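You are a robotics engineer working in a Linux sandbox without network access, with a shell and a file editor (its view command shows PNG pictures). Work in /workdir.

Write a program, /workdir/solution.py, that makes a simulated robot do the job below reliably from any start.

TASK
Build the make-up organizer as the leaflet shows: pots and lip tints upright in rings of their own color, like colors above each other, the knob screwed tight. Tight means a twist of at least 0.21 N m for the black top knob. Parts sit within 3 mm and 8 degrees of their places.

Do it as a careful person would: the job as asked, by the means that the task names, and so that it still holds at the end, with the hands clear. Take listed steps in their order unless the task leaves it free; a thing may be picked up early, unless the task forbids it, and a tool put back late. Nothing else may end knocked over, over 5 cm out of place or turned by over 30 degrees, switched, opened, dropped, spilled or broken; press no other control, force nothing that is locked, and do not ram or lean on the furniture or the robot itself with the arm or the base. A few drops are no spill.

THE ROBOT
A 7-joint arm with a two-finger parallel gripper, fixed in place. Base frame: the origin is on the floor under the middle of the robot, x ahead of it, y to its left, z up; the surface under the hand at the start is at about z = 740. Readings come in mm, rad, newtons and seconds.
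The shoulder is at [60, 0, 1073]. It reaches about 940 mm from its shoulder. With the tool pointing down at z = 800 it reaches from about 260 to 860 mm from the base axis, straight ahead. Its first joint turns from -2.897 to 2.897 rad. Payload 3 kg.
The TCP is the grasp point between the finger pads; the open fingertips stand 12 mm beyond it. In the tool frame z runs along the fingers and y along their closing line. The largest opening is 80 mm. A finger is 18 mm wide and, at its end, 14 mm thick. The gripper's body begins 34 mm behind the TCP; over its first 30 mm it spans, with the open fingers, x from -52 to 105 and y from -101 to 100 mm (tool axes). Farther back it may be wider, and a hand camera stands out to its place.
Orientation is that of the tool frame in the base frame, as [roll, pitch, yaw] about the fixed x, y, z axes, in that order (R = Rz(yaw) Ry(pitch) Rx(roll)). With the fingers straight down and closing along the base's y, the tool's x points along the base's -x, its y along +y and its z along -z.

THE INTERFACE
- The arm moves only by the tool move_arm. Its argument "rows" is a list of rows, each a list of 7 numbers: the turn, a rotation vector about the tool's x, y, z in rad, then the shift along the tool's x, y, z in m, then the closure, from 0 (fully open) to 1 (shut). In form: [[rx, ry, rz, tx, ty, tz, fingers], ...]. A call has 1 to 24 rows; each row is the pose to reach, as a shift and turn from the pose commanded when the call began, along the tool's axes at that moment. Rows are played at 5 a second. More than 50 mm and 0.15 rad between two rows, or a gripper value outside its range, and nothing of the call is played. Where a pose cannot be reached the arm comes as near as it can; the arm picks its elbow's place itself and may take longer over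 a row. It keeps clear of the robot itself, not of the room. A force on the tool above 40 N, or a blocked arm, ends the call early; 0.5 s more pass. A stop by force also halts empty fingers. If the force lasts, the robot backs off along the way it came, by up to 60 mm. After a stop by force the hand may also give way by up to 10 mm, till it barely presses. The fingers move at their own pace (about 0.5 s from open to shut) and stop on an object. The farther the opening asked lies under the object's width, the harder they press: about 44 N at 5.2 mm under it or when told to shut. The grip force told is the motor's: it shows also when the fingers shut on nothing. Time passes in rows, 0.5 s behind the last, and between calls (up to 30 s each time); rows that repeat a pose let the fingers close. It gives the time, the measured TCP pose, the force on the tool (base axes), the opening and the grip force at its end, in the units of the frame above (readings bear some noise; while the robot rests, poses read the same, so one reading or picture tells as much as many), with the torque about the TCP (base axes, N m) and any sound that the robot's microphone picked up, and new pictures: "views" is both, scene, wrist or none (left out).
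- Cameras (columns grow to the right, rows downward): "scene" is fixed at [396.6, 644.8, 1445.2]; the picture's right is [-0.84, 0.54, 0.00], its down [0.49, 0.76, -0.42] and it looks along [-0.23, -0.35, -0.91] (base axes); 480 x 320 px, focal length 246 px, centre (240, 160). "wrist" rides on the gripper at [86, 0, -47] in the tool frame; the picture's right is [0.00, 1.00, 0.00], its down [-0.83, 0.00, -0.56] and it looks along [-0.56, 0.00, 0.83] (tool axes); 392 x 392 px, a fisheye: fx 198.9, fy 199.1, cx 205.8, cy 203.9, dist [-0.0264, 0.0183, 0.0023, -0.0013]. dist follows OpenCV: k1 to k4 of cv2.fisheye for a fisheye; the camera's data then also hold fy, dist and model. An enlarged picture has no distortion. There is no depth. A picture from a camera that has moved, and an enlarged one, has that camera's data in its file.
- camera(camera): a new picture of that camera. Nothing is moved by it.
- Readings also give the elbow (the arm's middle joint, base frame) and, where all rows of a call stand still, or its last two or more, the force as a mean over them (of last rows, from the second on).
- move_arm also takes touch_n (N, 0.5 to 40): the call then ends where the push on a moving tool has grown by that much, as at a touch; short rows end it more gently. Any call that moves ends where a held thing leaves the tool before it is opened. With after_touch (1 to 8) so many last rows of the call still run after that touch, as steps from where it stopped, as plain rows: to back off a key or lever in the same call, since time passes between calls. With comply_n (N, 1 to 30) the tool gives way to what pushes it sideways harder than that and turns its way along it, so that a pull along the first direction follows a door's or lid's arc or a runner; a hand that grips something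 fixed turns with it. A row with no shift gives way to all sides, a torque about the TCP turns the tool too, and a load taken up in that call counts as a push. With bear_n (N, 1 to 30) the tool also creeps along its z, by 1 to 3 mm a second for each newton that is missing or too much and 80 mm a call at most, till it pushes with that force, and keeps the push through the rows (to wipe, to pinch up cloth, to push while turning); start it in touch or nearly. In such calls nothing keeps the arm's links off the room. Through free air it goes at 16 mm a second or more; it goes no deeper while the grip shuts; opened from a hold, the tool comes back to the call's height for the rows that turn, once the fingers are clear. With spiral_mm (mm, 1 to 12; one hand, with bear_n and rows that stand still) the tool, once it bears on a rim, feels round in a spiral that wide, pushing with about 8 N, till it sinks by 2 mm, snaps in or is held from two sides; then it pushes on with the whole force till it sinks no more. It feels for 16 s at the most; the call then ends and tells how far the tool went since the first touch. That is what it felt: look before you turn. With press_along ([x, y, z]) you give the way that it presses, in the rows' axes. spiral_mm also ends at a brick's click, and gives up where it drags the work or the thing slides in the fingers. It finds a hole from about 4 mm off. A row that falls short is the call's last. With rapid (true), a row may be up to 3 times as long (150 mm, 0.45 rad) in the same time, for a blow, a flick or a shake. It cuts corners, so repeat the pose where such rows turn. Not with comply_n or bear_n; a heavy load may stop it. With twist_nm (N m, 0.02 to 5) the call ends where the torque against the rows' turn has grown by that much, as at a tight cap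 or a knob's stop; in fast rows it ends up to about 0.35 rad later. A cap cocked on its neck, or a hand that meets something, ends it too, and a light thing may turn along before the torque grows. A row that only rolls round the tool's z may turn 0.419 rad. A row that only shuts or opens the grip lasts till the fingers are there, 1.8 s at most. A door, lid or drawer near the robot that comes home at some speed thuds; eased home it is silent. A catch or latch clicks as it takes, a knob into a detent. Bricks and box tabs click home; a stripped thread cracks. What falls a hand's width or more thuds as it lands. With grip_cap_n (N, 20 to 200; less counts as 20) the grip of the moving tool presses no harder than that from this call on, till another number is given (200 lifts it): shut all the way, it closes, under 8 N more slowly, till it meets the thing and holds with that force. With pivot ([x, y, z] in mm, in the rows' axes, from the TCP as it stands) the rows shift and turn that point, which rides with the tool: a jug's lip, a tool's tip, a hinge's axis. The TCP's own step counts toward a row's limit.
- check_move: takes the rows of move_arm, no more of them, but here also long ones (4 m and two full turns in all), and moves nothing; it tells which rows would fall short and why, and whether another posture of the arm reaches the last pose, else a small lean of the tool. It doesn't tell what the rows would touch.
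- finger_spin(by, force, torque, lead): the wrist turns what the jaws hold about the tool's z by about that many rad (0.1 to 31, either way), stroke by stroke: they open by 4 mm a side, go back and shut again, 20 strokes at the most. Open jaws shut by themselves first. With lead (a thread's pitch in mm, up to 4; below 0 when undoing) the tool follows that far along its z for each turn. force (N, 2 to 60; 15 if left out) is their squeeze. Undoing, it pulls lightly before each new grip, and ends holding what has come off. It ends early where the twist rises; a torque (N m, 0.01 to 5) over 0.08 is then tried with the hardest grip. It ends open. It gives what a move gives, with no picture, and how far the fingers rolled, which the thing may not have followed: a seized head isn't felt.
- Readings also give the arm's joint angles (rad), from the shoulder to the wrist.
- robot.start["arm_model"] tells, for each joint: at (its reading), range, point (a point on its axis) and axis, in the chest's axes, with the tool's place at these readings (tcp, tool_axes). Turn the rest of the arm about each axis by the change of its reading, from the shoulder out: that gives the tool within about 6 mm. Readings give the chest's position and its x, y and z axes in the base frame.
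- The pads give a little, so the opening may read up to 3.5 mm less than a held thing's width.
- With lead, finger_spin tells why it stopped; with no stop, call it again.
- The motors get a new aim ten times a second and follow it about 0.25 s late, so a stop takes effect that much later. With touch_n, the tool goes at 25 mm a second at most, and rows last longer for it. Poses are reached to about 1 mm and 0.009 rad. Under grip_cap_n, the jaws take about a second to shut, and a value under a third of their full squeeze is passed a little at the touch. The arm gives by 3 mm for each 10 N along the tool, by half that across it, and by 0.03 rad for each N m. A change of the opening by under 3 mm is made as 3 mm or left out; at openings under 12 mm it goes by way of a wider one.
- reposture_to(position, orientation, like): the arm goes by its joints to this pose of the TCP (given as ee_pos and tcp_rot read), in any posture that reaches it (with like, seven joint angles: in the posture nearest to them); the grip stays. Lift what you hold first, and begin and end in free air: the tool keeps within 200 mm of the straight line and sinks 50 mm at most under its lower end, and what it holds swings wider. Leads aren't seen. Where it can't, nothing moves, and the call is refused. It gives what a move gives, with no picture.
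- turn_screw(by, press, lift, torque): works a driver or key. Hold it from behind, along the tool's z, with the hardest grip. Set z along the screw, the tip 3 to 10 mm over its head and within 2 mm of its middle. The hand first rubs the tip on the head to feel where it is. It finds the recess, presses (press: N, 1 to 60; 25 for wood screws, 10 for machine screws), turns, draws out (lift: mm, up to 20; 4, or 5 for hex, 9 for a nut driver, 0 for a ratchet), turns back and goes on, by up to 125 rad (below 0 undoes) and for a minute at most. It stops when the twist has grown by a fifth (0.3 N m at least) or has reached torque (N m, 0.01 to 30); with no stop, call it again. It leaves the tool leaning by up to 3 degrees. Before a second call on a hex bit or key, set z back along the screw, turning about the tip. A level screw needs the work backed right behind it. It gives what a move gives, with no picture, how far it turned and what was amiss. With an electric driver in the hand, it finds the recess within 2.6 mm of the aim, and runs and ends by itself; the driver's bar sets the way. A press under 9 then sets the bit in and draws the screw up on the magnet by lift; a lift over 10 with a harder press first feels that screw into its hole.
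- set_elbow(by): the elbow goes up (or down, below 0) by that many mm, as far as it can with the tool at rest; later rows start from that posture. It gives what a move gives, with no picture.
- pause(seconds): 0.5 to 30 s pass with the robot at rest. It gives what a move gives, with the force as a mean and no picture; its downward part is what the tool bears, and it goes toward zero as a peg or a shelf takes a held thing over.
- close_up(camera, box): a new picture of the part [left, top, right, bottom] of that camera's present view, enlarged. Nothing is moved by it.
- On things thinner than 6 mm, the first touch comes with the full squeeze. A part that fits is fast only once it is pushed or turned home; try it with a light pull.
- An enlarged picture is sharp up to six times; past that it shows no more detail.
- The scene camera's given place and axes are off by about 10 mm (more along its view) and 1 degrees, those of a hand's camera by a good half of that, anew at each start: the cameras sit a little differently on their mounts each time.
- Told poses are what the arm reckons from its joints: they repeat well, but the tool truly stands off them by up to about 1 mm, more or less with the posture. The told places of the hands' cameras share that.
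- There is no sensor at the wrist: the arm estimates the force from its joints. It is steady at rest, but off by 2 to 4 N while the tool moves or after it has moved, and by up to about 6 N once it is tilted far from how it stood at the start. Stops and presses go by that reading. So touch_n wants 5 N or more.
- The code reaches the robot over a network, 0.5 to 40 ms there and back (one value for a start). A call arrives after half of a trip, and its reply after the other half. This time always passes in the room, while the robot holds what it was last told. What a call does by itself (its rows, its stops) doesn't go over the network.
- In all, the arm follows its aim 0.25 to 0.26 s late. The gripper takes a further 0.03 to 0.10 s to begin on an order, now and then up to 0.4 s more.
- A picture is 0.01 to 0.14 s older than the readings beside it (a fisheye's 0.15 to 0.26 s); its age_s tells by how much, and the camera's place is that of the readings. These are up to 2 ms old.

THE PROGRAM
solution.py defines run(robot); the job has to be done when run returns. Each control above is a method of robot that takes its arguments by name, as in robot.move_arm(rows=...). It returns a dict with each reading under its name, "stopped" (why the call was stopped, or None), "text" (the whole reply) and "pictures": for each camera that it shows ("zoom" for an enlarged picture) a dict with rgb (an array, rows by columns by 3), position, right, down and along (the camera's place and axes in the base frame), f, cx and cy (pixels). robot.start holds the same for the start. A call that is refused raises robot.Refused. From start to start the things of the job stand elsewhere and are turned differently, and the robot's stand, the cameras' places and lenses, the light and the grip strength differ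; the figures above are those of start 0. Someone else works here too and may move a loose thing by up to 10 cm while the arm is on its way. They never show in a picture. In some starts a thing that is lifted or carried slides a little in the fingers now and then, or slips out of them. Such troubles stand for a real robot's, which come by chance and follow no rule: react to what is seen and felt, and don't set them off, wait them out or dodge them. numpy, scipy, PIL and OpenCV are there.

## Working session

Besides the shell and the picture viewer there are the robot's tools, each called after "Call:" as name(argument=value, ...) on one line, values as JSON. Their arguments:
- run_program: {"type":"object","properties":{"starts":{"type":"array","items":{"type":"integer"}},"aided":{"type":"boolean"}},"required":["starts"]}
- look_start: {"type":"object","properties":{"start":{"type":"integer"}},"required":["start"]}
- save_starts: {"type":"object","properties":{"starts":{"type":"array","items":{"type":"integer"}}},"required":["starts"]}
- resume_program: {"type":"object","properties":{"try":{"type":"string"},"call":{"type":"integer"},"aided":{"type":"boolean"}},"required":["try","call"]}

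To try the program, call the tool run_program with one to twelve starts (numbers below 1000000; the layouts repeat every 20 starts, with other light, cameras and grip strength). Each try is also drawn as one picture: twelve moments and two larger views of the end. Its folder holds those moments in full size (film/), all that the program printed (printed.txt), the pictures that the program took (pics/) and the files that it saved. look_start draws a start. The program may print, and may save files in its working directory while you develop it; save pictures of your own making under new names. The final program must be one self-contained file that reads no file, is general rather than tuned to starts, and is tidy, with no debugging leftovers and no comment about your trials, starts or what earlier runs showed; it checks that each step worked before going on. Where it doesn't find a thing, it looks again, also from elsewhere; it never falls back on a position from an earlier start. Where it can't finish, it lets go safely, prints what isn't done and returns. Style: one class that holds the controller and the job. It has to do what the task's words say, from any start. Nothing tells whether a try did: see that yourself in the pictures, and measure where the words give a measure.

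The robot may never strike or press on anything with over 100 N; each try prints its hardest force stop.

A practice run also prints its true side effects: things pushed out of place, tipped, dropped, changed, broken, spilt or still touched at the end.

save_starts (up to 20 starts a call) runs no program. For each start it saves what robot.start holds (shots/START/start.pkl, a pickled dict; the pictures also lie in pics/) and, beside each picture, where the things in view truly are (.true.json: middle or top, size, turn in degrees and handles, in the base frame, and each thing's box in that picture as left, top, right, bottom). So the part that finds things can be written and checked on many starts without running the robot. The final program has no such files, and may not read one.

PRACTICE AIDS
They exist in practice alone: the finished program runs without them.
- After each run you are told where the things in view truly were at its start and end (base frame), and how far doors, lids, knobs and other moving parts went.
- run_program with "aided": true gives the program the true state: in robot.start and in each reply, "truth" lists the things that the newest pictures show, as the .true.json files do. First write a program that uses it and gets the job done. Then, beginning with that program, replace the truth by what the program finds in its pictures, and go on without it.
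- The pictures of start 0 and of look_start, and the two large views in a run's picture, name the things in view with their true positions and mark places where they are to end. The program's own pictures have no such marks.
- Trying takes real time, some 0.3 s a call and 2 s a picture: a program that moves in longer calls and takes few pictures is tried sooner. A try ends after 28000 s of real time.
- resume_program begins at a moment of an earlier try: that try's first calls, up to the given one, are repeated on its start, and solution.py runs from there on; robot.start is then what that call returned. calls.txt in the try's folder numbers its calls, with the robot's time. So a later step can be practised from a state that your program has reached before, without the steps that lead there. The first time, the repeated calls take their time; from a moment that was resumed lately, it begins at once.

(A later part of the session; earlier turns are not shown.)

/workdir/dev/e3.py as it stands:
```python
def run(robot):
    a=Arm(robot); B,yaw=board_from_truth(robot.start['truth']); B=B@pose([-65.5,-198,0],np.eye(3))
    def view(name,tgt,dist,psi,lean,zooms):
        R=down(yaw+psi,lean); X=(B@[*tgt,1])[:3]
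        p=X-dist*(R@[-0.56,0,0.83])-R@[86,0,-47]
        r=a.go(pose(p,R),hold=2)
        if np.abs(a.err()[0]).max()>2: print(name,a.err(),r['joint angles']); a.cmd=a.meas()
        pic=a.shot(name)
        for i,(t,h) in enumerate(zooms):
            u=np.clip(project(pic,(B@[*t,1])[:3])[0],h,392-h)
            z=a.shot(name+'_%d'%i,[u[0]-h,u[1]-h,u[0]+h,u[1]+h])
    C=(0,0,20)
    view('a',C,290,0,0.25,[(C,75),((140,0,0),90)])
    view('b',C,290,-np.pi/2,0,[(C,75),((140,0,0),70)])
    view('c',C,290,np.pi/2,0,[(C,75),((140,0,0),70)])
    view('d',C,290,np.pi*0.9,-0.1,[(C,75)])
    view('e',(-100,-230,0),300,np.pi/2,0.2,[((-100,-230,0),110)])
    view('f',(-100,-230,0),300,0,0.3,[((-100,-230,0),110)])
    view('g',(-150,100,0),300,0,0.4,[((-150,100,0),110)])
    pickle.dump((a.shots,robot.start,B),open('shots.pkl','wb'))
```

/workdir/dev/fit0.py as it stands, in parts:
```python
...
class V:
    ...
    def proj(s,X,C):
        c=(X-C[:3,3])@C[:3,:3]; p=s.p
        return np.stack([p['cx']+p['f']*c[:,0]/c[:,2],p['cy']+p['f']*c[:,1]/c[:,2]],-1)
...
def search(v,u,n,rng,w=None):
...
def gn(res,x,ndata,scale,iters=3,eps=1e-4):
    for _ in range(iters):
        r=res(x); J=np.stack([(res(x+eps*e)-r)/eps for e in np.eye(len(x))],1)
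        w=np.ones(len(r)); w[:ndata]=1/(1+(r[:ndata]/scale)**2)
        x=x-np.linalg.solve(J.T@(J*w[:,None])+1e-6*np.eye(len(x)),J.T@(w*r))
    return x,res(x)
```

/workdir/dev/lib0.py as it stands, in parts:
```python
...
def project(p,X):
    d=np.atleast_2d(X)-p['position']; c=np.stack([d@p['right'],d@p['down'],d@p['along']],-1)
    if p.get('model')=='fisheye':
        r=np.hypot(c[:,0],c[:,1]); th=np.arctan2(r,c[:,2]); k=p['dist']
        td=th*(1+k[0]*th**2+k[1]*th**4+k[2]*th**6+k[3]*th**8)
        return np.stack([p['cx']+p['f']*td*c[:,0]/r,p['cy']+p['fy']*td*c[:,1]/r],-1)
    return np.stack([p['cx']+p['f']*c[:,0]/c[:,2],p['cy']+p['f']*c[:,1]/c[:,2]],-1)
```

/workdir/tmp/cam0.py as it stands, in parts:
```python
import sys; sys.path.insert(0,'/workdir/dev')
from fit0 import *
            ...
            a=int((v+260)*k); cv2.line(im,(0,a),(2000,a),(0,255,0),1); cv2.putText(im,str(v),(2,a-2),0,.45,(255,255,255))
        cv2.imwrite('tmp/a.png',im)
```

```bash
cd /workdir; mkdir -p data; for i in $(seq 0 19); do cp runs/00[67]_start$i/shots.pkl data/s$i.pkl; done
cat > tmp/v.py <<'E'
import sys; sys.path.insert(0,'/workdir/dev')
from lib0 import *
ims=[];im2=[]
for i in range(20):
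    S,st,B=pickle.load(open(f'data/s{i}.pkl','rb')); S={p['name']:p for p in S}
    p=S['a_1']; Y,X=np.meshgrid(np.arange(-170,170,1/1.15),np.arange(95,215,1/1.15))
    u=project(p,np.stack([X,Y,0*X+5],-1).reshape(-1,3)@B[:3,:3].T+B[:3,3]).reshape(X.shape+(2,)).astype(np.float32)-.5
    im=cv2.remap(p['rgb'][:,:,::-1],u[...,0],u[...,1],cv2.INTER_CUBIC); cv2.putText(im,str(i),(3,14),0,.5,(0,255,255)); ims.append(im)
    p=S['a']; Y,X=np.meshgrid(np.arange(-370,290,1/.6),np.arange(-270,180,1/.6))
    u=project(p,np.stack([X,Y,0*X+10],-1).reshape(-1,3)@B[:3,:3].T+B[:3,3]).reshape(X.shape+(2,)).astype(np.float32)-.5
    im=cv2.remap(p['rgb'][:,:,::-1],u[...,0],u[...,1],cv2.INTER_CUBIC); cv2.putText(im,str(i),(3,14),0,.5,(0,255,255)); im2.append(im)
cv2.imwrite('tmp/a.png',np.vstack([np.hstack(ims[r*4:r*4+4]) for r in range(5)]))
cv2.imwrite('tmp/b.png',np.vstack([np.hstack(im2[r*4:r*4+4]) for r in range(5)]))
E
python3 tmp/v.py
```

```text
(no output)
```

View /workdir/tmp/a.png

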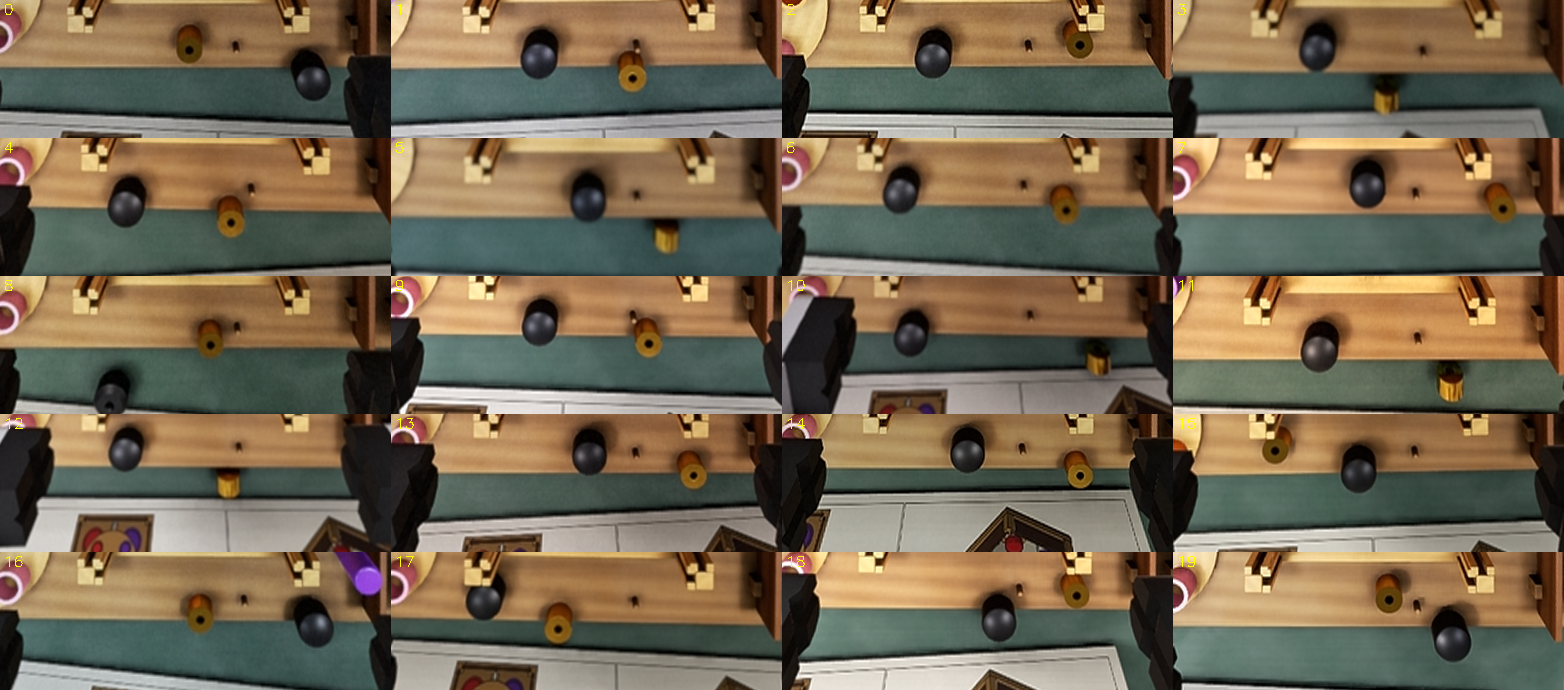

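View /workdir/tmp/b.png

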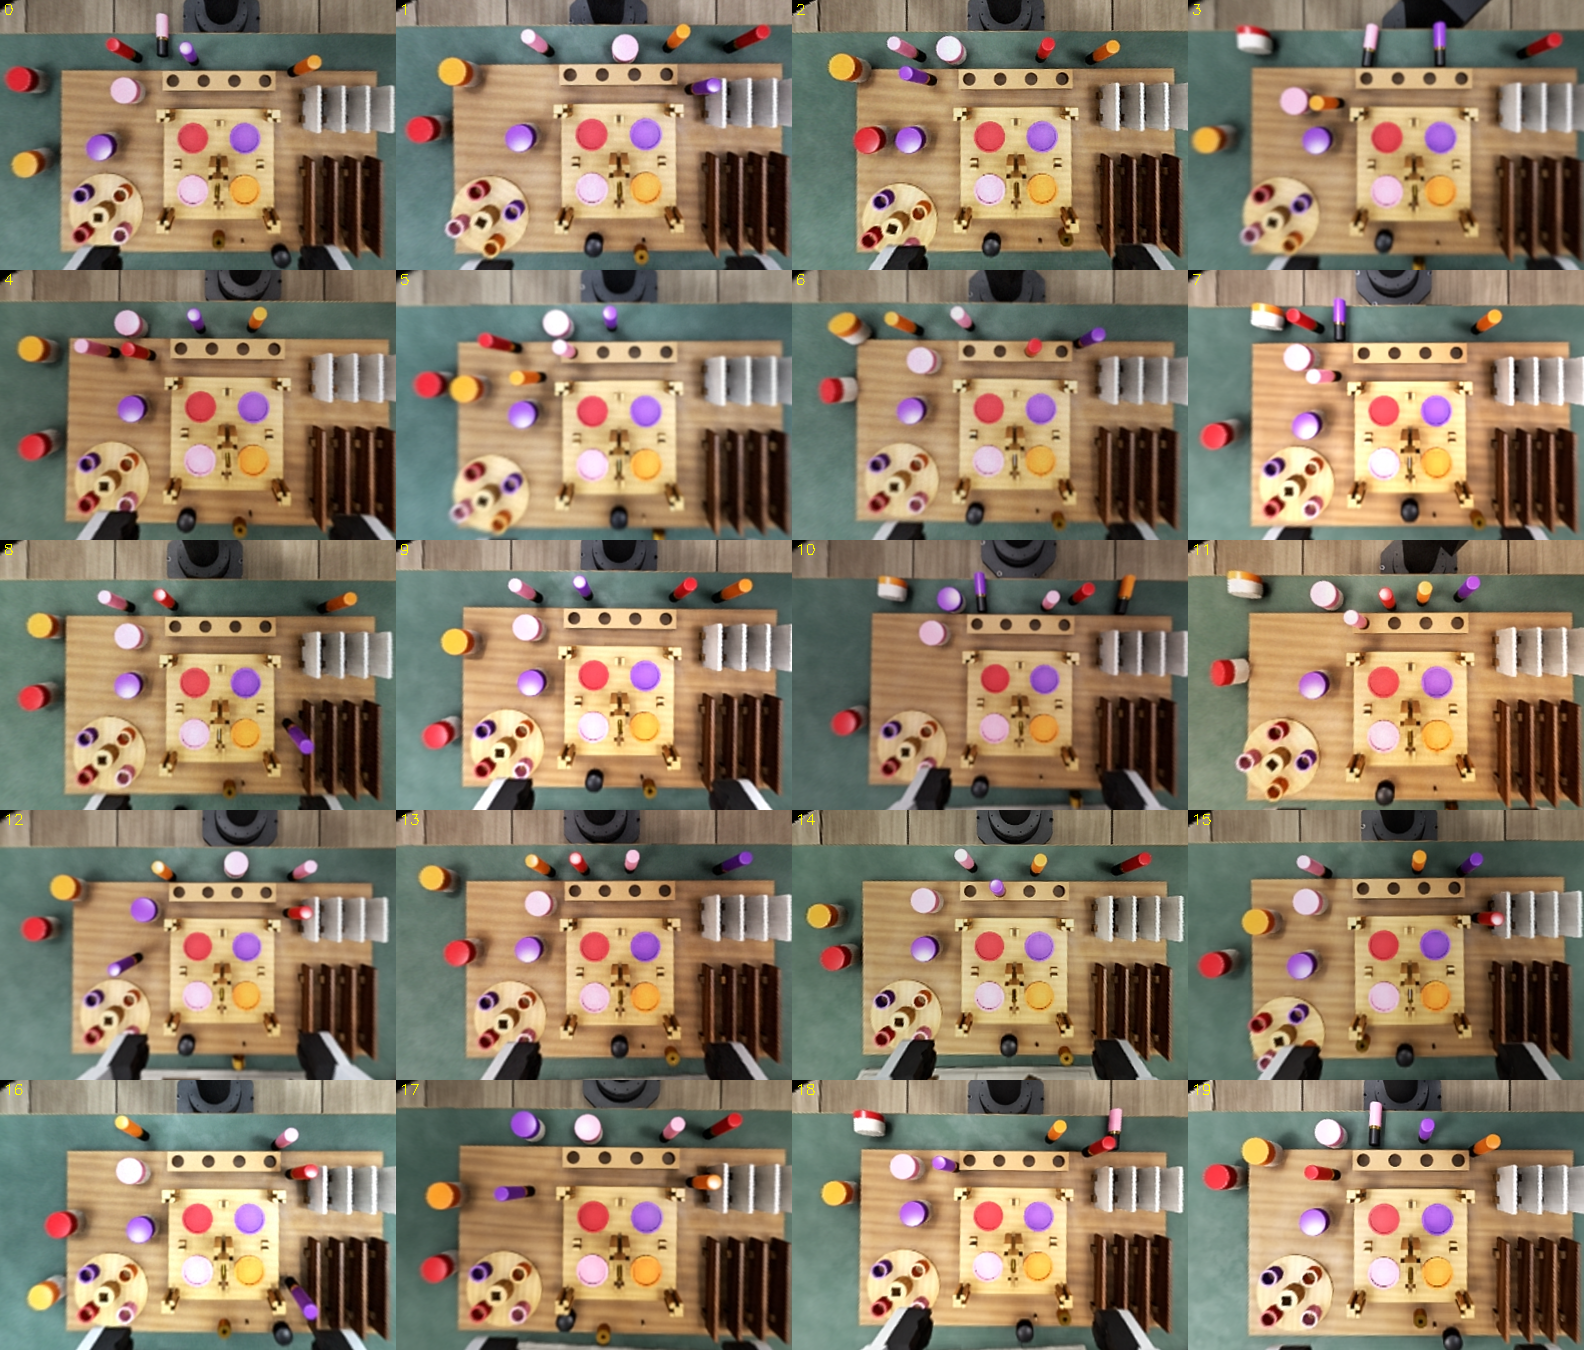

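```bash
cd /workdir; cat > tmp/v.py <<'E'
import sys; sys.path.insert(0,'/workdir/dev')
from lib0 import *
ims=[]
for i,X,ns in ((8,(178,-75,0),'a_1 b_1 c_1 d'),(0,(150,98,10),'a_1 b_1 c_1 d'),(10,(175,104,0),'a_1 b_1 c_1 d'),(3,(-197,-256,8),'e_0 f_0 b c'),(6,(-170,-270,10),'e_0 f_0 b c'),(3,(-190,-73,0),'e_0 f_0 b c')):
    S,st,B=pickle.load(open(f'data/s{i}.pkl','rb')); S={p['name']:p for p in S}
    for n in ns.split():
        p=S[n]; u=project(p,(B@[*X,1])[:3])[0]; h=int(45*p['f']/np.linalg.norm(p['position']-(B@[*X,1])[:3]))
        im=cv2.resize(cv2.getRectSubPix(p['rgb'][:,:,::-1].copy(),(2*h,2*h),(float(u[0]),float(u[1]))),(190,190),interpolation=cv2.INTER_CUBIC)
        cv2.putText(im,f'{i} {n}',(3,14),0,.5,(0,255,255)); ims.append(im)
cv2.imwrite('tmp/a.png',np.vstack([np.hstack(ims[r*8:r*8+8]) for r in range(3)]))
E
python3 tmp/v.py
```

```text
(no output)
```

View /workdir/tmp/a.png

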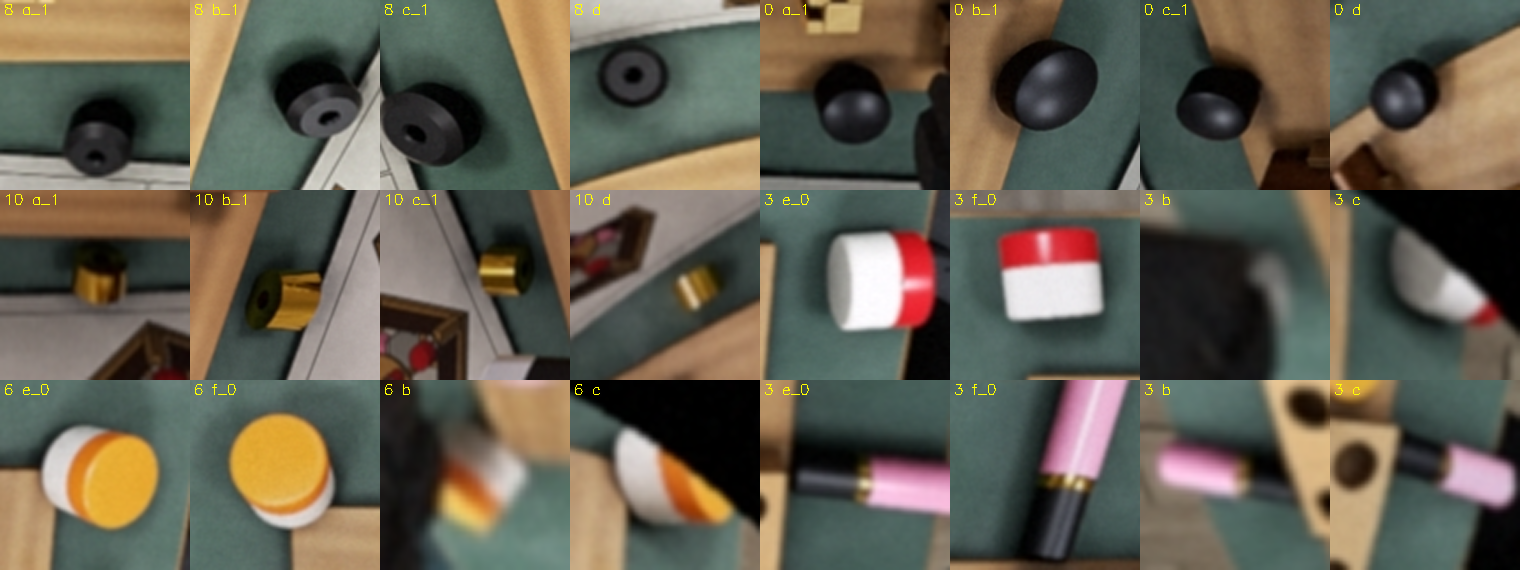

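```bash
cd /workdir
mkdir -p src; cat > src/a_geom.py <<'E'
"""Builds the make-up organizer: rails, dividers, pots, tier, collar, knob and lip tints.

Lengths are in mm, angles in rad. The job is planned in the site frame: its origin lies on the
work board under the middle of the organizer, x points away from the robot and z up.
"""
from types import SimpleNamespace as Record

import cv2
import numpy as np
from scipy import ndimage
from scipy.spatial.transform import Rotation

UP = np.array([0.0, 0.0, 1.0])


# ---------------------------------------------------------------- geometry

def pose(position=(0, 0, 0), rotation=None):
    matrix = np.eye(4)
    matrix[:3, 3] = position
    if rotation is not None:
        matrix[:3, :3] = rotation
    return matrix


def turn(vector):
    return Rotation.from_rotvec(vector).as_matrix()


def turn_of(rotation):
    return Rotation.from_matrix(rotation).as_rotvec()


def yaw(angle):
    c, s = np.cos(angle), np.sin(angle)
    return np.array([[c, -s, 0], [s, c, 0], [0, 0, 1]])


def nudge(x):
    """The pose for six numbers: a shift and a rotation vector."""
    return pose(x[:3], turn(x[3:6]))


def inv(matrix):
    return pose(-matrix[:3, 3] @ matrix[:3, :3], matrix[:3, :3].T)


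def carry(matrix, points):
    return np.asarray(points) @ matrix[:3, :3].T + matrix[:3, 3]


def unit(vector):
    return vector / np.maximum(np.linalg.norm(vector, axis=-1, keepdims=True), 1e-9)


def wrap(angle, middle=0.0):
    return (angle - middle + np.pi) % (2 * np.pi) + middle - np.pi


def swing(a, b):
    """The smallest rotation that takes the unit vector a to b."""
    axis = np.cross(a, b)
    if np.linalg.norm(axis) < 1e-7 and a @ b < 0:
        axis = 1e-9 * unit(np.cross(a, [0.3, 0.8, 0.5]))
    return turn(axis / max(np.linalg.norm(axis), 1e-12) * np.arctan2(np.linalg.norm(axis), a @ b))


def downward(heading, lean=0.0):
    """Tool axes with the fingers down and the camera facing heading; a lean lifts the camera."""
    return yaw(heading) @ turn([0, lean, 0]) @ np.diag([-1.0, 1.0, -1.0])


def block(x, y, z, angle=0.0, rounding=0.0):
    """A solid from its three ranges, turned about the z axis, with rounded upright edges."""
    middle = yaw(angle)[:2, :2] @ [np.mean(x), np.mean(y)]
    return [*middle, angle, np.ptp(x) / 2, np.ptp(y) / 2, rounding, min(z), max(z)]


def drum(x, y, radius, z):
    return [x, y, 0.0, radius, radius, radius, min(z), max(z)]


def in_solids(points, solids):
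    """The x and y of each point in the axes of each solid."""
    dx, dy = points[:, None, 0] - solids[:, 0], points[:, None, 1] - solids[:, 1]
    c, s = np.cos(solids[:, 2]), np.sin(solids[:, 2])
    return dx * c + dy * s, dy * c - dx * s


def beside(points, solids):
    """The level distance of each point from each solid's outline, negative inside."""
    x, y = in_solids(points, solids)
    x, y = abs(x) - solids[:, 3] + solids[:, 5], abs(y) - solids[:, 4] + solids[:, 5]
    return np.hypot(x.clip(0), y.clip(0)) + np.minimum(np.maximum(x, y), 0) - solids[:, 5]


def hidden(points, eye, solids):
    """Which points a solid hides from the eye."""
    solids = np.asarray(solids, float)
    if not len(solids):
        return np.zeros(len(points), bool)
    half = np.c_[solids[:, 3:5] - 0.15 * solids[:, 5:6], (solids[:, 7] - solids[:, 6]) / 2] - 0.2
    start, end = [np.stack([*in_solids(p, solids), p[:, None, 2] - solids[:, 6:8].mean(1)], -1)
                  for p in (points, eye[None])]
    ray = np.where(abs(end - start) < 1e-9, 1e-9, end - start)
    a, b = (-half - start) / ray, (half - start) / ray
    enter, leave = np.minimum(a, b).max(2), np.maximum(a, b).min(2)
    return ((leave > enter.clip(0)) & (enter < 1)).any(1)


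def corners(solid):
    x, y, angle, hx, hy, _, low, high = solid
    local = [(a * hx, b * hy, z) for a in (-1, 1) for b in (-1, 1) for z in (low, high)]
    return carry(pose((x, y, 0), yaw(angle)), local)


def circle(count):
    angles = (np.arange(count) + 0.37) * 2 * np.pi / count
    return np.c_[np.cos(angles), np.sin(angles), np.zeros(count)]
E
cat > tmp/cal.py <<'E'
import sys,pickle; sys.path.insert(0,'/workdir/dev')
exec(open('/workdir/src/a_geom.py').read())
from fit0 import V, search, gn
D=dict(A=90.2,t=14,p0=77.4,p1=90,pz=46.6,so=84.8,si=78.6,c0=71.3,b0=3.3,b1=13.4,bz=67,te=7,tz=88.3,k0=60.8,k1=72.2,kw0=3.2,kw1=7.7,kz=26.4,rc=42.4,ro=24.9,ri=21.3,rz=18.85)
keys=list(D)
def model(d):
    g=Record(**d); solids=[block((-g.A,g.A),(-g.A,g.A),(0,g.t)),block((-g.te,g.te),(-g.te,g.te),(0,g.tz))]
    for k in range(4):
        a=k*np.pi/2
        solids+=[block((g.p0,g.p1),(g.p0,g.p1),(0,g.pz),a),block((g.b0,g.b1),(g.b0,g.b1),(0,g.bz),a)]
        solids+=[block((g.k0,g.k1),(s*g.kw0,s*g.kw1),(0,g.kz),a) for s in(1,-1)]
    P=[];N=[];W=[];F=[]
    for s in solids:
        T=pose((s[0],s[1],s[7]),yaw(s[2]))
        for nx,ny in((1,0),(-1,0),(0,1),(0,-1)):
            L=s[4] if nx else s[3]; n=30 if L>50 else 3
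            for f in np.linspace(-1,1,n)*(.75 if L>50 else .55):
                P.append(carry(T,[nx*s[3]+abs(ny)*f*L,ny*s[4]+abs(nx)*f*L,0])); N.append(T[:3,:3]@[nx,ny,0]); W.append((1,0,0)); F.append((-9,9))
    for sx,sy,c in((-1,-1,(0,.95,-.3)),(-1,1,(0,.5,-.86)),(1,-1,(0,.45,-.9)),(1,1,(0,.75,.65))):
        for r,z,sg,w,f in((g.ro,g.rz,1,c,(-9,0)),(g.ro,g.t,1,c,(0,9)),(g.ro,g.rz,1,(1,0,0),(.3,9)),(g.ri,g.rz,-1,(1,0,0),(.3,9))):
            for d in circle(36): P.append([sx*g.rc,sy*g.rc,z]+r*d); N.append(sg*d); W.append(w); F.append(f)
    for k in range(4):
        for s in(1,-1): solids+=[block((g.so,g.p1),(s*g.c0,s*g.p0),(0,g.pz),k*np.pi/2),block((73.5,g.si),(s*g.c0,s*g.p0),(0,g.pz),k*np.pi/2)]
    solids.append(drum(0,0,3,(0,114)))
    return np.array(P),np.array(N),np.array(W,float),np.array(F),solids
P,N,W,F,solids=model(D); T=np.cross(UP,N)
x0=np.array(list(D.values())); dP=np.stack([(model(dict(zip(keys,x0+.01*e)))[0]-P)/.01 for e in np.eye(len(keys))],-1)
out={}
for i in range(20):
    S,st,B=pickle.load(open(f'data/s{i}.pkl','rb')); S=[V(p) for p in S if p['name'] in('a_0','b_0','c_0','d_0')]
    x=np.zeros(12+6*len(S)+len(keys)); sig=np.r_[5,5,5,.01,.01,.01,9,9,9,.005,.005,.05,np.tile([.3,.3,.3,.001,.001,.001],len(S)),np.full(len(keys),1e-4)]
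    cams=lambda x:[inv(B@nudge(x[6:12]))@v.told@nudge(x[:6])@nudge(x[12+6*k:]) for k,v in enumerate(S)]
    for it,mm in enumerate([9,7,5,3,2,1.5,1.2,1.2,1.2]):
        obs=[]; Pc=P+dP@x[-len(keys):]
        if it==6: sig[-len(keys):]=1; sig[-len(keys)+keys.index('t')]=1e-4
        for v,C in zip(S,cams(x)):
            u=v.proj(Pc,C); t=unit(v.proj(Pc+T*.1,C)-u); n=np.c_[-t[:,1],t[:,0]]; n*=np.sign(((v.proj(Pc+N*.1,C)-u)*n).sum(1))[:,None]
            e=C[:3,3]-Pc; fc=(e*N).sum(1)/e[:,2]
            ok=(u>8).all(1)&(u<384).all(1)&(fc>F[:,0])&(fc<F[:,1])&~hidden(Pc,C[:3,3],solids)
            if mm>3: ok&=W[:,0]==0
            j=np.nonzero(ok)[0]; o,s=search(v,u[j],n[j],max(2,mm*v.p['f']/270),W[j]); k=s>2
            obs.append((j[k],n[j[k]],(u[j[k]]*n[j[k]]).sum(1)+o[k]))
        def res(x):
            Pc=P+dP@x[-len(keys):]
            return np.concatenate([(v.proj(Pc[j],C)*n).sum(1)-m for v,C,(j,n,m) in zip(S,cams(x),obs)]+[x/sig])
        nd=sum(len(o[0]) for o in obs); x,r=gn(res,x,nd,max(.5,mm*.6),2,1e-5)
        if it==5: x5=x.copy(); r5=r[:nd]
    print(i,np.median(abs(r5)).round(2),x5[:3].round(1),(x5[3:6]*1e3).round(1),'site',x5[6:9].round(2),(x5[9:12]*1e3).round(1),'jit',abs(x5[12:36].reshape(-1,6)[:,:3]).max().round(2))
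    out[i]=(x5,x)
X=np.array([o[1] for o in out.values()])
print('mean mount/site',X[:,:12].mean(0).round(3)); print({k:(round(D[k]+m,2),round(s,2)) for k,m,s in zip(keys,X[:,-len(keys):].mean(0).tolist(),X[:,-len(keys):].std(0).tolist())})
pickle.dump(out,open('tmp/cal.pkl','wb'))
E
time python3 tmp/cal.py
```

```text
0 0.23 [ 5.  -0.1 -0.4] [ 3.  -0.5 -5.1] site [-0.19 -0.57  0.23] [-4.3  1.4  3.7] jit 0.42
1 0.24 [-2.   0.6 11.8] [-8.9 11.5  6.1] site [-0.56  1.61  1.04] [4.  1.5 4.4] jit 0.44
2 0.2 [-2.2  1.9  4.4] [1.5 1.9 5.5] site [ 0.85  0.96 -1.15] [ 0.8 -0.7 -0.5] jit 0.18
3 0.3 [-4.4  0.2  9.3] [ 0.8 -4.5 -1.2] site [ 0.97  0.02 -0.56] [-2.8 -0.3 -1.3] jit 0.16
4 0.24 [-4.2  5.1  5.5] [14.3 -6.7 -6.9] site [0.44 1.17 0.15] [ 0.4 -0.3 -2.8] jit 0.38
5 0.33 [ 0.6 -5.2  6.1] [ 2.1 -5.7 -2.2] site [ 0.54  0.4  -0.14] [-0.9 -0.9  4.5] jit 0.18
6 0.28 [-0.4 -2.4  1.5] [-3.7 -1.  -2.5] site [ 0.87  0.11 -1.36] [-2.2  0.1 -4.7] jit 0.24
7 0.27 [ 2.  -2.   2.3] [11.  -3.3 -0.4] site [ 0.63  0.67 -0.87] [-0.9  0.6  1.3] jit 0.24
8 0.24 [ 2.8 -5.5 -7.5] [ 4.6  2.  -3.2] site [ 0.7   0.13 -0.86] [-0.6  0.6  1.9] jit 0.15
9 0.23 [-1.6  2.1  0.7] [ 0.1  3.6 -0.8] site [-0.65  0.94 -1.75] [ 0.9  3.3 -7.9] jit 0.48
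10 0.25 [ -5.8   1.1 -12.4] [ 7.  -7.6 -9. ] site [-0.08  0.9  -3.44] [-0.8  0.6 -6.2] jit 0.29
11 0.22 [ 0.6 -3.1  6.8] [11.2 -2.1 -1.2] site [ 1.67  0.19 -0.01] [-1.  -1.5  2.9] jit 0.18
12 0.26 [ -0.7   3.3 -13. ] [-1.4  2.4 -2.3] site [ 0.52 -0.33 -2.65] [ 0.1 -3.1 -1.7] jit 0.25
13 0.23 [-2.   2.5 -5.5] [-0.5 -2.2  3.1] site [ 0.45  0.11 -1.15] [-0.2 -0.6 -1.2] jit 0.48
14 0.18 [ 0.4  1.6 -7.9] [-6.3 -1.5  2.2] site [ 0.79  0.31 -2.9 ] [-0.7 -1.1 -3.4] jit 0.23
15 0.2 [0.2 3.1 1.6] [-3.8  8.2  8.2] site [ 0.79  1.57 -2.49] [-0.2 -1.7  4.1] jit 0.11
16 0.24 [-0.1 -1.   1.5] [ 1.6 -6.3 -6.7] site [ 0.71  0.04 -1.77] [-2.1 -0.2  0.6] jit 0.12
17 0.26 [-0.  -1.2  9. ] [ -7.1  -5.2 -10.6] site [ 1.05  0.63 -0.42] [ 0.1 -0.4 -3.6] jit 0.18
18 0.24 [ 0.2  4.2 -6.9] [ 2.3  4.1 -6.1] site [ 0.6  -0.42 -1.32] [-1.2  0.2 -1.8] jit 0.13
19 0.2 [-0.8 -3.1  7.3] [-3.3  0.5  1.6] site [ 1.23 -0.2   0.13] [ 0.1 -1.  -3.5] jit 0.22
mean mount/site [-6.560e-01  5.400e-02  3.870e-01  1.000e-03 -1.000e-03 -2.000e-03
  5.810e-01  4.080e-01 -1.129e+00 -1.000e-03 -0.000e+00 -1.000e-03]
{'A': (90.45, 0.17), 't': (14.0, 0.0), 'p0': (77.41, 0.15), 'p1': (90.03, 0.15), 'pz': (46.59, 0.1), 'so': (84.8, 0.0), 'si': (78.6, 0.0), 'c0': (71.3, 0.0), 'b0': (3.17, 0.07), 'b1': (13.42, 0.06), 'bz': (67.01, 0.11), 'te': (6.68, 0.09), 'tz': (87.92, 0.14), 'k0': (60.89, 0.11), 'k1': (72.23, 0.14), 'kw0': (3.14, 0.06), 'kw1': (7.74, 0.03), 'kz': (26.36, 0.06), 'rc': (42.34, 0.08), 'ro': (24.92, 0.05), 'ri': (21.2, 0.05), 'rz': (18.96, 0.06)}
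real	0m11.617s
user	0m22.075s
sys	0m0.166s
```

```bash
cd /workdir; cat > tmp/col.py <<'E'
import sys,pickle; sys.path.insert(0,'/workdir/dev')
exec(open('/workdir/src/a_geom.py').read())
from fit0 import V
from lib0 import project
cal=pickle.load(open('tmp/cal.pkl','rb')); out={}
rng=np.random.default_rng(0)
def disc(c,r,n=60): return np.array(c)+circle(n)*r*np.sqrt(rng.random((n,1)))
for i in range(20):
    S,st,B=pickle.load(open(f'data/s{i}.pkl','rb')); x=cal[i][0]
    for p in S:
        C=inv(B@nudge(x[6:12]))@V(p).told@nudge(x[:6]); q=dict(p); q['position']=C[:3,3]; q['right'],q['down'],q['along']=C[:3,:3].T
        def add(name,P):
            u=project(q,P); ok=(np.hypot(*(u-200).T)<170)&(u[:,1]<265 if p['box'] is None else u[:,1]<300)&((P-C[:3,3])@C[:3,2]>0)
            if ok.any(): u=u[ok].astype(int); out.setdefault(name,[]).append(np.c_[p['rgb'][u[:,1],u[:,0]],np.full(len(u),i)])
        def side(c,r,z0,z1,n=60):
            d=C[:3,3]-c; a=np.arctan2(d[1],d[0])+rng.uniform(-.9,.9,n)
            return np.c_[c[0]+r*np.cos(a),c[1]+r*np.sin(a),c[2]+rng.uniform(z0,z1,n)] if np.hypot(*d[:2])/d[2]>.4 else np.zeros((0,3))
        for t in st['truth']:
            c=carry(inv(B),t['centre']); n=t['name']
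            if t['tilt']: continue
            if 'pot' in n:
                add(n.split()[0]+' lid',disc(c+[0,0,16],15)); add(n.split()[0]+' side',side(c,20,8,13)); add('white',side(c,20,-12,0))
            if 'tint' in n: add(n.split()[0]+' cap',side(c,9.5,2,32)); add('black',side(c,9,-18,-12))
            if 'collar' in n: add('brass',np.r_[c+[0,0,7]+circle(20)*7.5,side(c,11,-4,4,20)])
            if 'rail' in n: add('rail',c+np.c_[rng.uniform(-60,60,20),np.zeros(20),rng.uniform(5,14,20)])
            if 'div' in n: add('div',c+np.c_[rng.uniform(-28,28,20),np.zeros(20),rng.uniform(12,22,20)])
        add('board',np.r_[disc([-25,190,0],8),disc([-25,-115,0],10),disc([-108,0,0],5),disc([105,-20,0],6)]); add('table',np.r_[disc([60,-350,-12],20),disc([-200,260,-12],15)])
        add('plate',np.r_[disc([0,40,14],8,20),disc([-40,0,14],8,20)]); add('column',side(np.zeros(3),13,25,55))
for k,v in sorted(out.items()):
    v=np.concatenate(v); hsv=cv2.cvtColor(v[None,:,:3].astype(np.float32)/255,cv2.COLOR_RGB2HSV)[0]; h=(hsv[:,0]+180)%360-180
    if k=='table': h=hsv[:,0]
    pc=lambda a,f:np.percentile(a,[2,10,50,90,98]).round(f)
    print(f'{k:12s}',len(v),'H',pc(h,0),'S',pc(hsv[:,1],2),'V',pc(hsv[:,2],2))
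for k in('board','table','plate','white'):
    v=np.concatenate(out[k]); print(k,[np.median(v[v[:,3]==i,:3],0).astype(int).tolist() for i in range(20)])
E
python3 tmp/col.py
```

```text
black        12034 H [-120.    0.   20.  120.  180.] S [0.   0.17 0.84 1.   1.  ] V [0.   0.   0.03 0.25 0.92]
board        36000 H [-89.  24.  29.  33.  37.] S [0.29 0.37 0.47 0.56 0.65] V [0.42 0.53 0.65 0.82 0.94]
brass        3550 H [17. 23. 34. 44. 60.] S [0.01 0.53 0.89 1.   1.  ] V [0.22 0.29 0.41 0.88 1.  ]
column       8174 H [ 9. 22. 27. 30. 32.] S [0.64 0.69 0.77 1.   1.  ] V [0.08 0.17 0.52 0.69 0.82]
div          6360 H [-154.  -60.   23.   60.  120.] S [0.   0.   0.04 0.14 0.23] V [0.39 0.54 0.78 1.   1.  ]
orange lid   5017 H [31. 35. 43. 48. 59.] S [0.06 0.32 0.62 0.74 0.79] V [0.83 0.88 0.97 1.   1.  ]
orange side  3298 H [16. 17. 21. 27. 33.] S [0.47 0.64 0.88 0.97 1.  ] V [0.29 0.39 0.57 0.76 0.89]
pink cap     4708 H [-33. -25. -15.  -3.   9.] S [0.28 0.37 0.47 0.58 0.65] V [0.3  0.45 0.7  0.88 1.  ]
pink lid     9360 H [-105.  -70.  -48.  -27.    0.] S [0.   0.01 0.1  0.19 0.26] V [0.84 0.87 0.96 1.   1.  ]
pink side    8653 H [-33. -23. -13.   2.  12.] S [0.23 0.33 0.47 0.63 0.71] V [0.22 0.33 0.6  0.78 0.88]
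plate        7912 H [27. 30. 39. 43. 50.] S [0.26 0.32 0.42 0.71 0.8 ] V [0.4  0.58 0.84 0.98 1.  ]
purple lid   8868 H [-96. -91. -85. -77. -60.] S [0.05 0.17 0.55 0.69 0.72] V [0.72 0.78 0.9  1.   1.  ]
purple side  8705 H [-92. -88. -78. -43.  -4.] S [0.32 0.51 0.77 0.89 0.97] V [0.11 0.17 0.3  0.45 0.55]
rail         4549 H [ 3. 11. 19. 23. 25.] S [0.29 0.41 0.83 1.   1.  ] V [0.06 0.09 0.22 0.61 0.74]
red cap      4752 H [-2. -1.  1.  7. 13.] S [0.61 0.81 0.93 0.97 1.  ] V [0.24 0.33 0.53 0.71 0.84]
red lid      4402 H [-29. -10.  -4.  -2.  -2.] S [0.07 0.3  0.73 0.81 0.84] V [0.79 0.84 0.93 1.   1.  ]
red side     3626 H [-5. -2.  1.  6. 11.] S [0.35 0.63 0.92 0.99 1.  ] V [0.21 0.25 0.4  0.55 0.72]
table        4858 H [ 93. 143. 159. 178. 188.] S [0.14 0.16 0.2  0.25 0.5 ] V [0.33 0.38 0.47 0.56 0.67]
white        25958 H [-36.  17.  26.  44. 120.] S [0.04 0.09 0.26 0.51 0.67] V [0.13 0.25 0.49 0.71 0.85]
board [[156, 122, 89], [168, 130, 105], [161, 124, 88], [148, 111, 85], [156, 112, 79], [160, 126, 102], [167, 125, 92], [176, 132, 94], [162, 121, 88], [174, 129, 97], [144, 103, 72], [203, 143, 95], [173, 132, 93], [165, 117, 84], [157, 118, 83], [150, 111, 73], [160, 130, 101], [162, 121, 83], [202, 154, 108], [182, 141, 103]]
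table [[91, 116, 111], [100, 127, 127], [90, 113, 104], [84, 108, 102], [87, 103, 93], [94, 128, 128], [94, 120, 111], [111, 134, 128], [98, 121, 108], [92, 109, 105], [78, 86, 81], [121, 135, 113], [103, 128, 120], [101, 121, 111], [96, 121, 106], [88, 110, 99], [96, 128, 124], [89, 107, 96], [116, 141, 129], [98, 124, 115]]
plate [[197, 171, 119], [225, 196, 147], [210, 185, 125], [207, 179, 125], [208, 177, 119], [215, 190, 140], [213, 183, 129], [236, 198, 134], [210, 178, 116], [236, 204, 149], [193, 157, 106], [250, 208, 134], [220, 191, 135], [220, 181, 119], [209, 185, 129], [203, 170, 107], [222, 201, 146], [218, 182, 115], [254, 227, 160], [224, 193, 135]]
white [[119, 106, 97], [132, 115, 109], [107, 90, 77], [104, 91, 79], [97, 84, 68], [123, 109, 100], [142, 120, 103], [131, 111, 97], [135, 112, 94], [138, 115, 101], [90, 79, 68], [150, 116, 92], [128, 111, 99], [142, 113, 97], [110, 96, 79], [125, 104, 88], [143, 132, 120], [91, 85, 76], [154, 129, 112], [123, 98, 82]]
```

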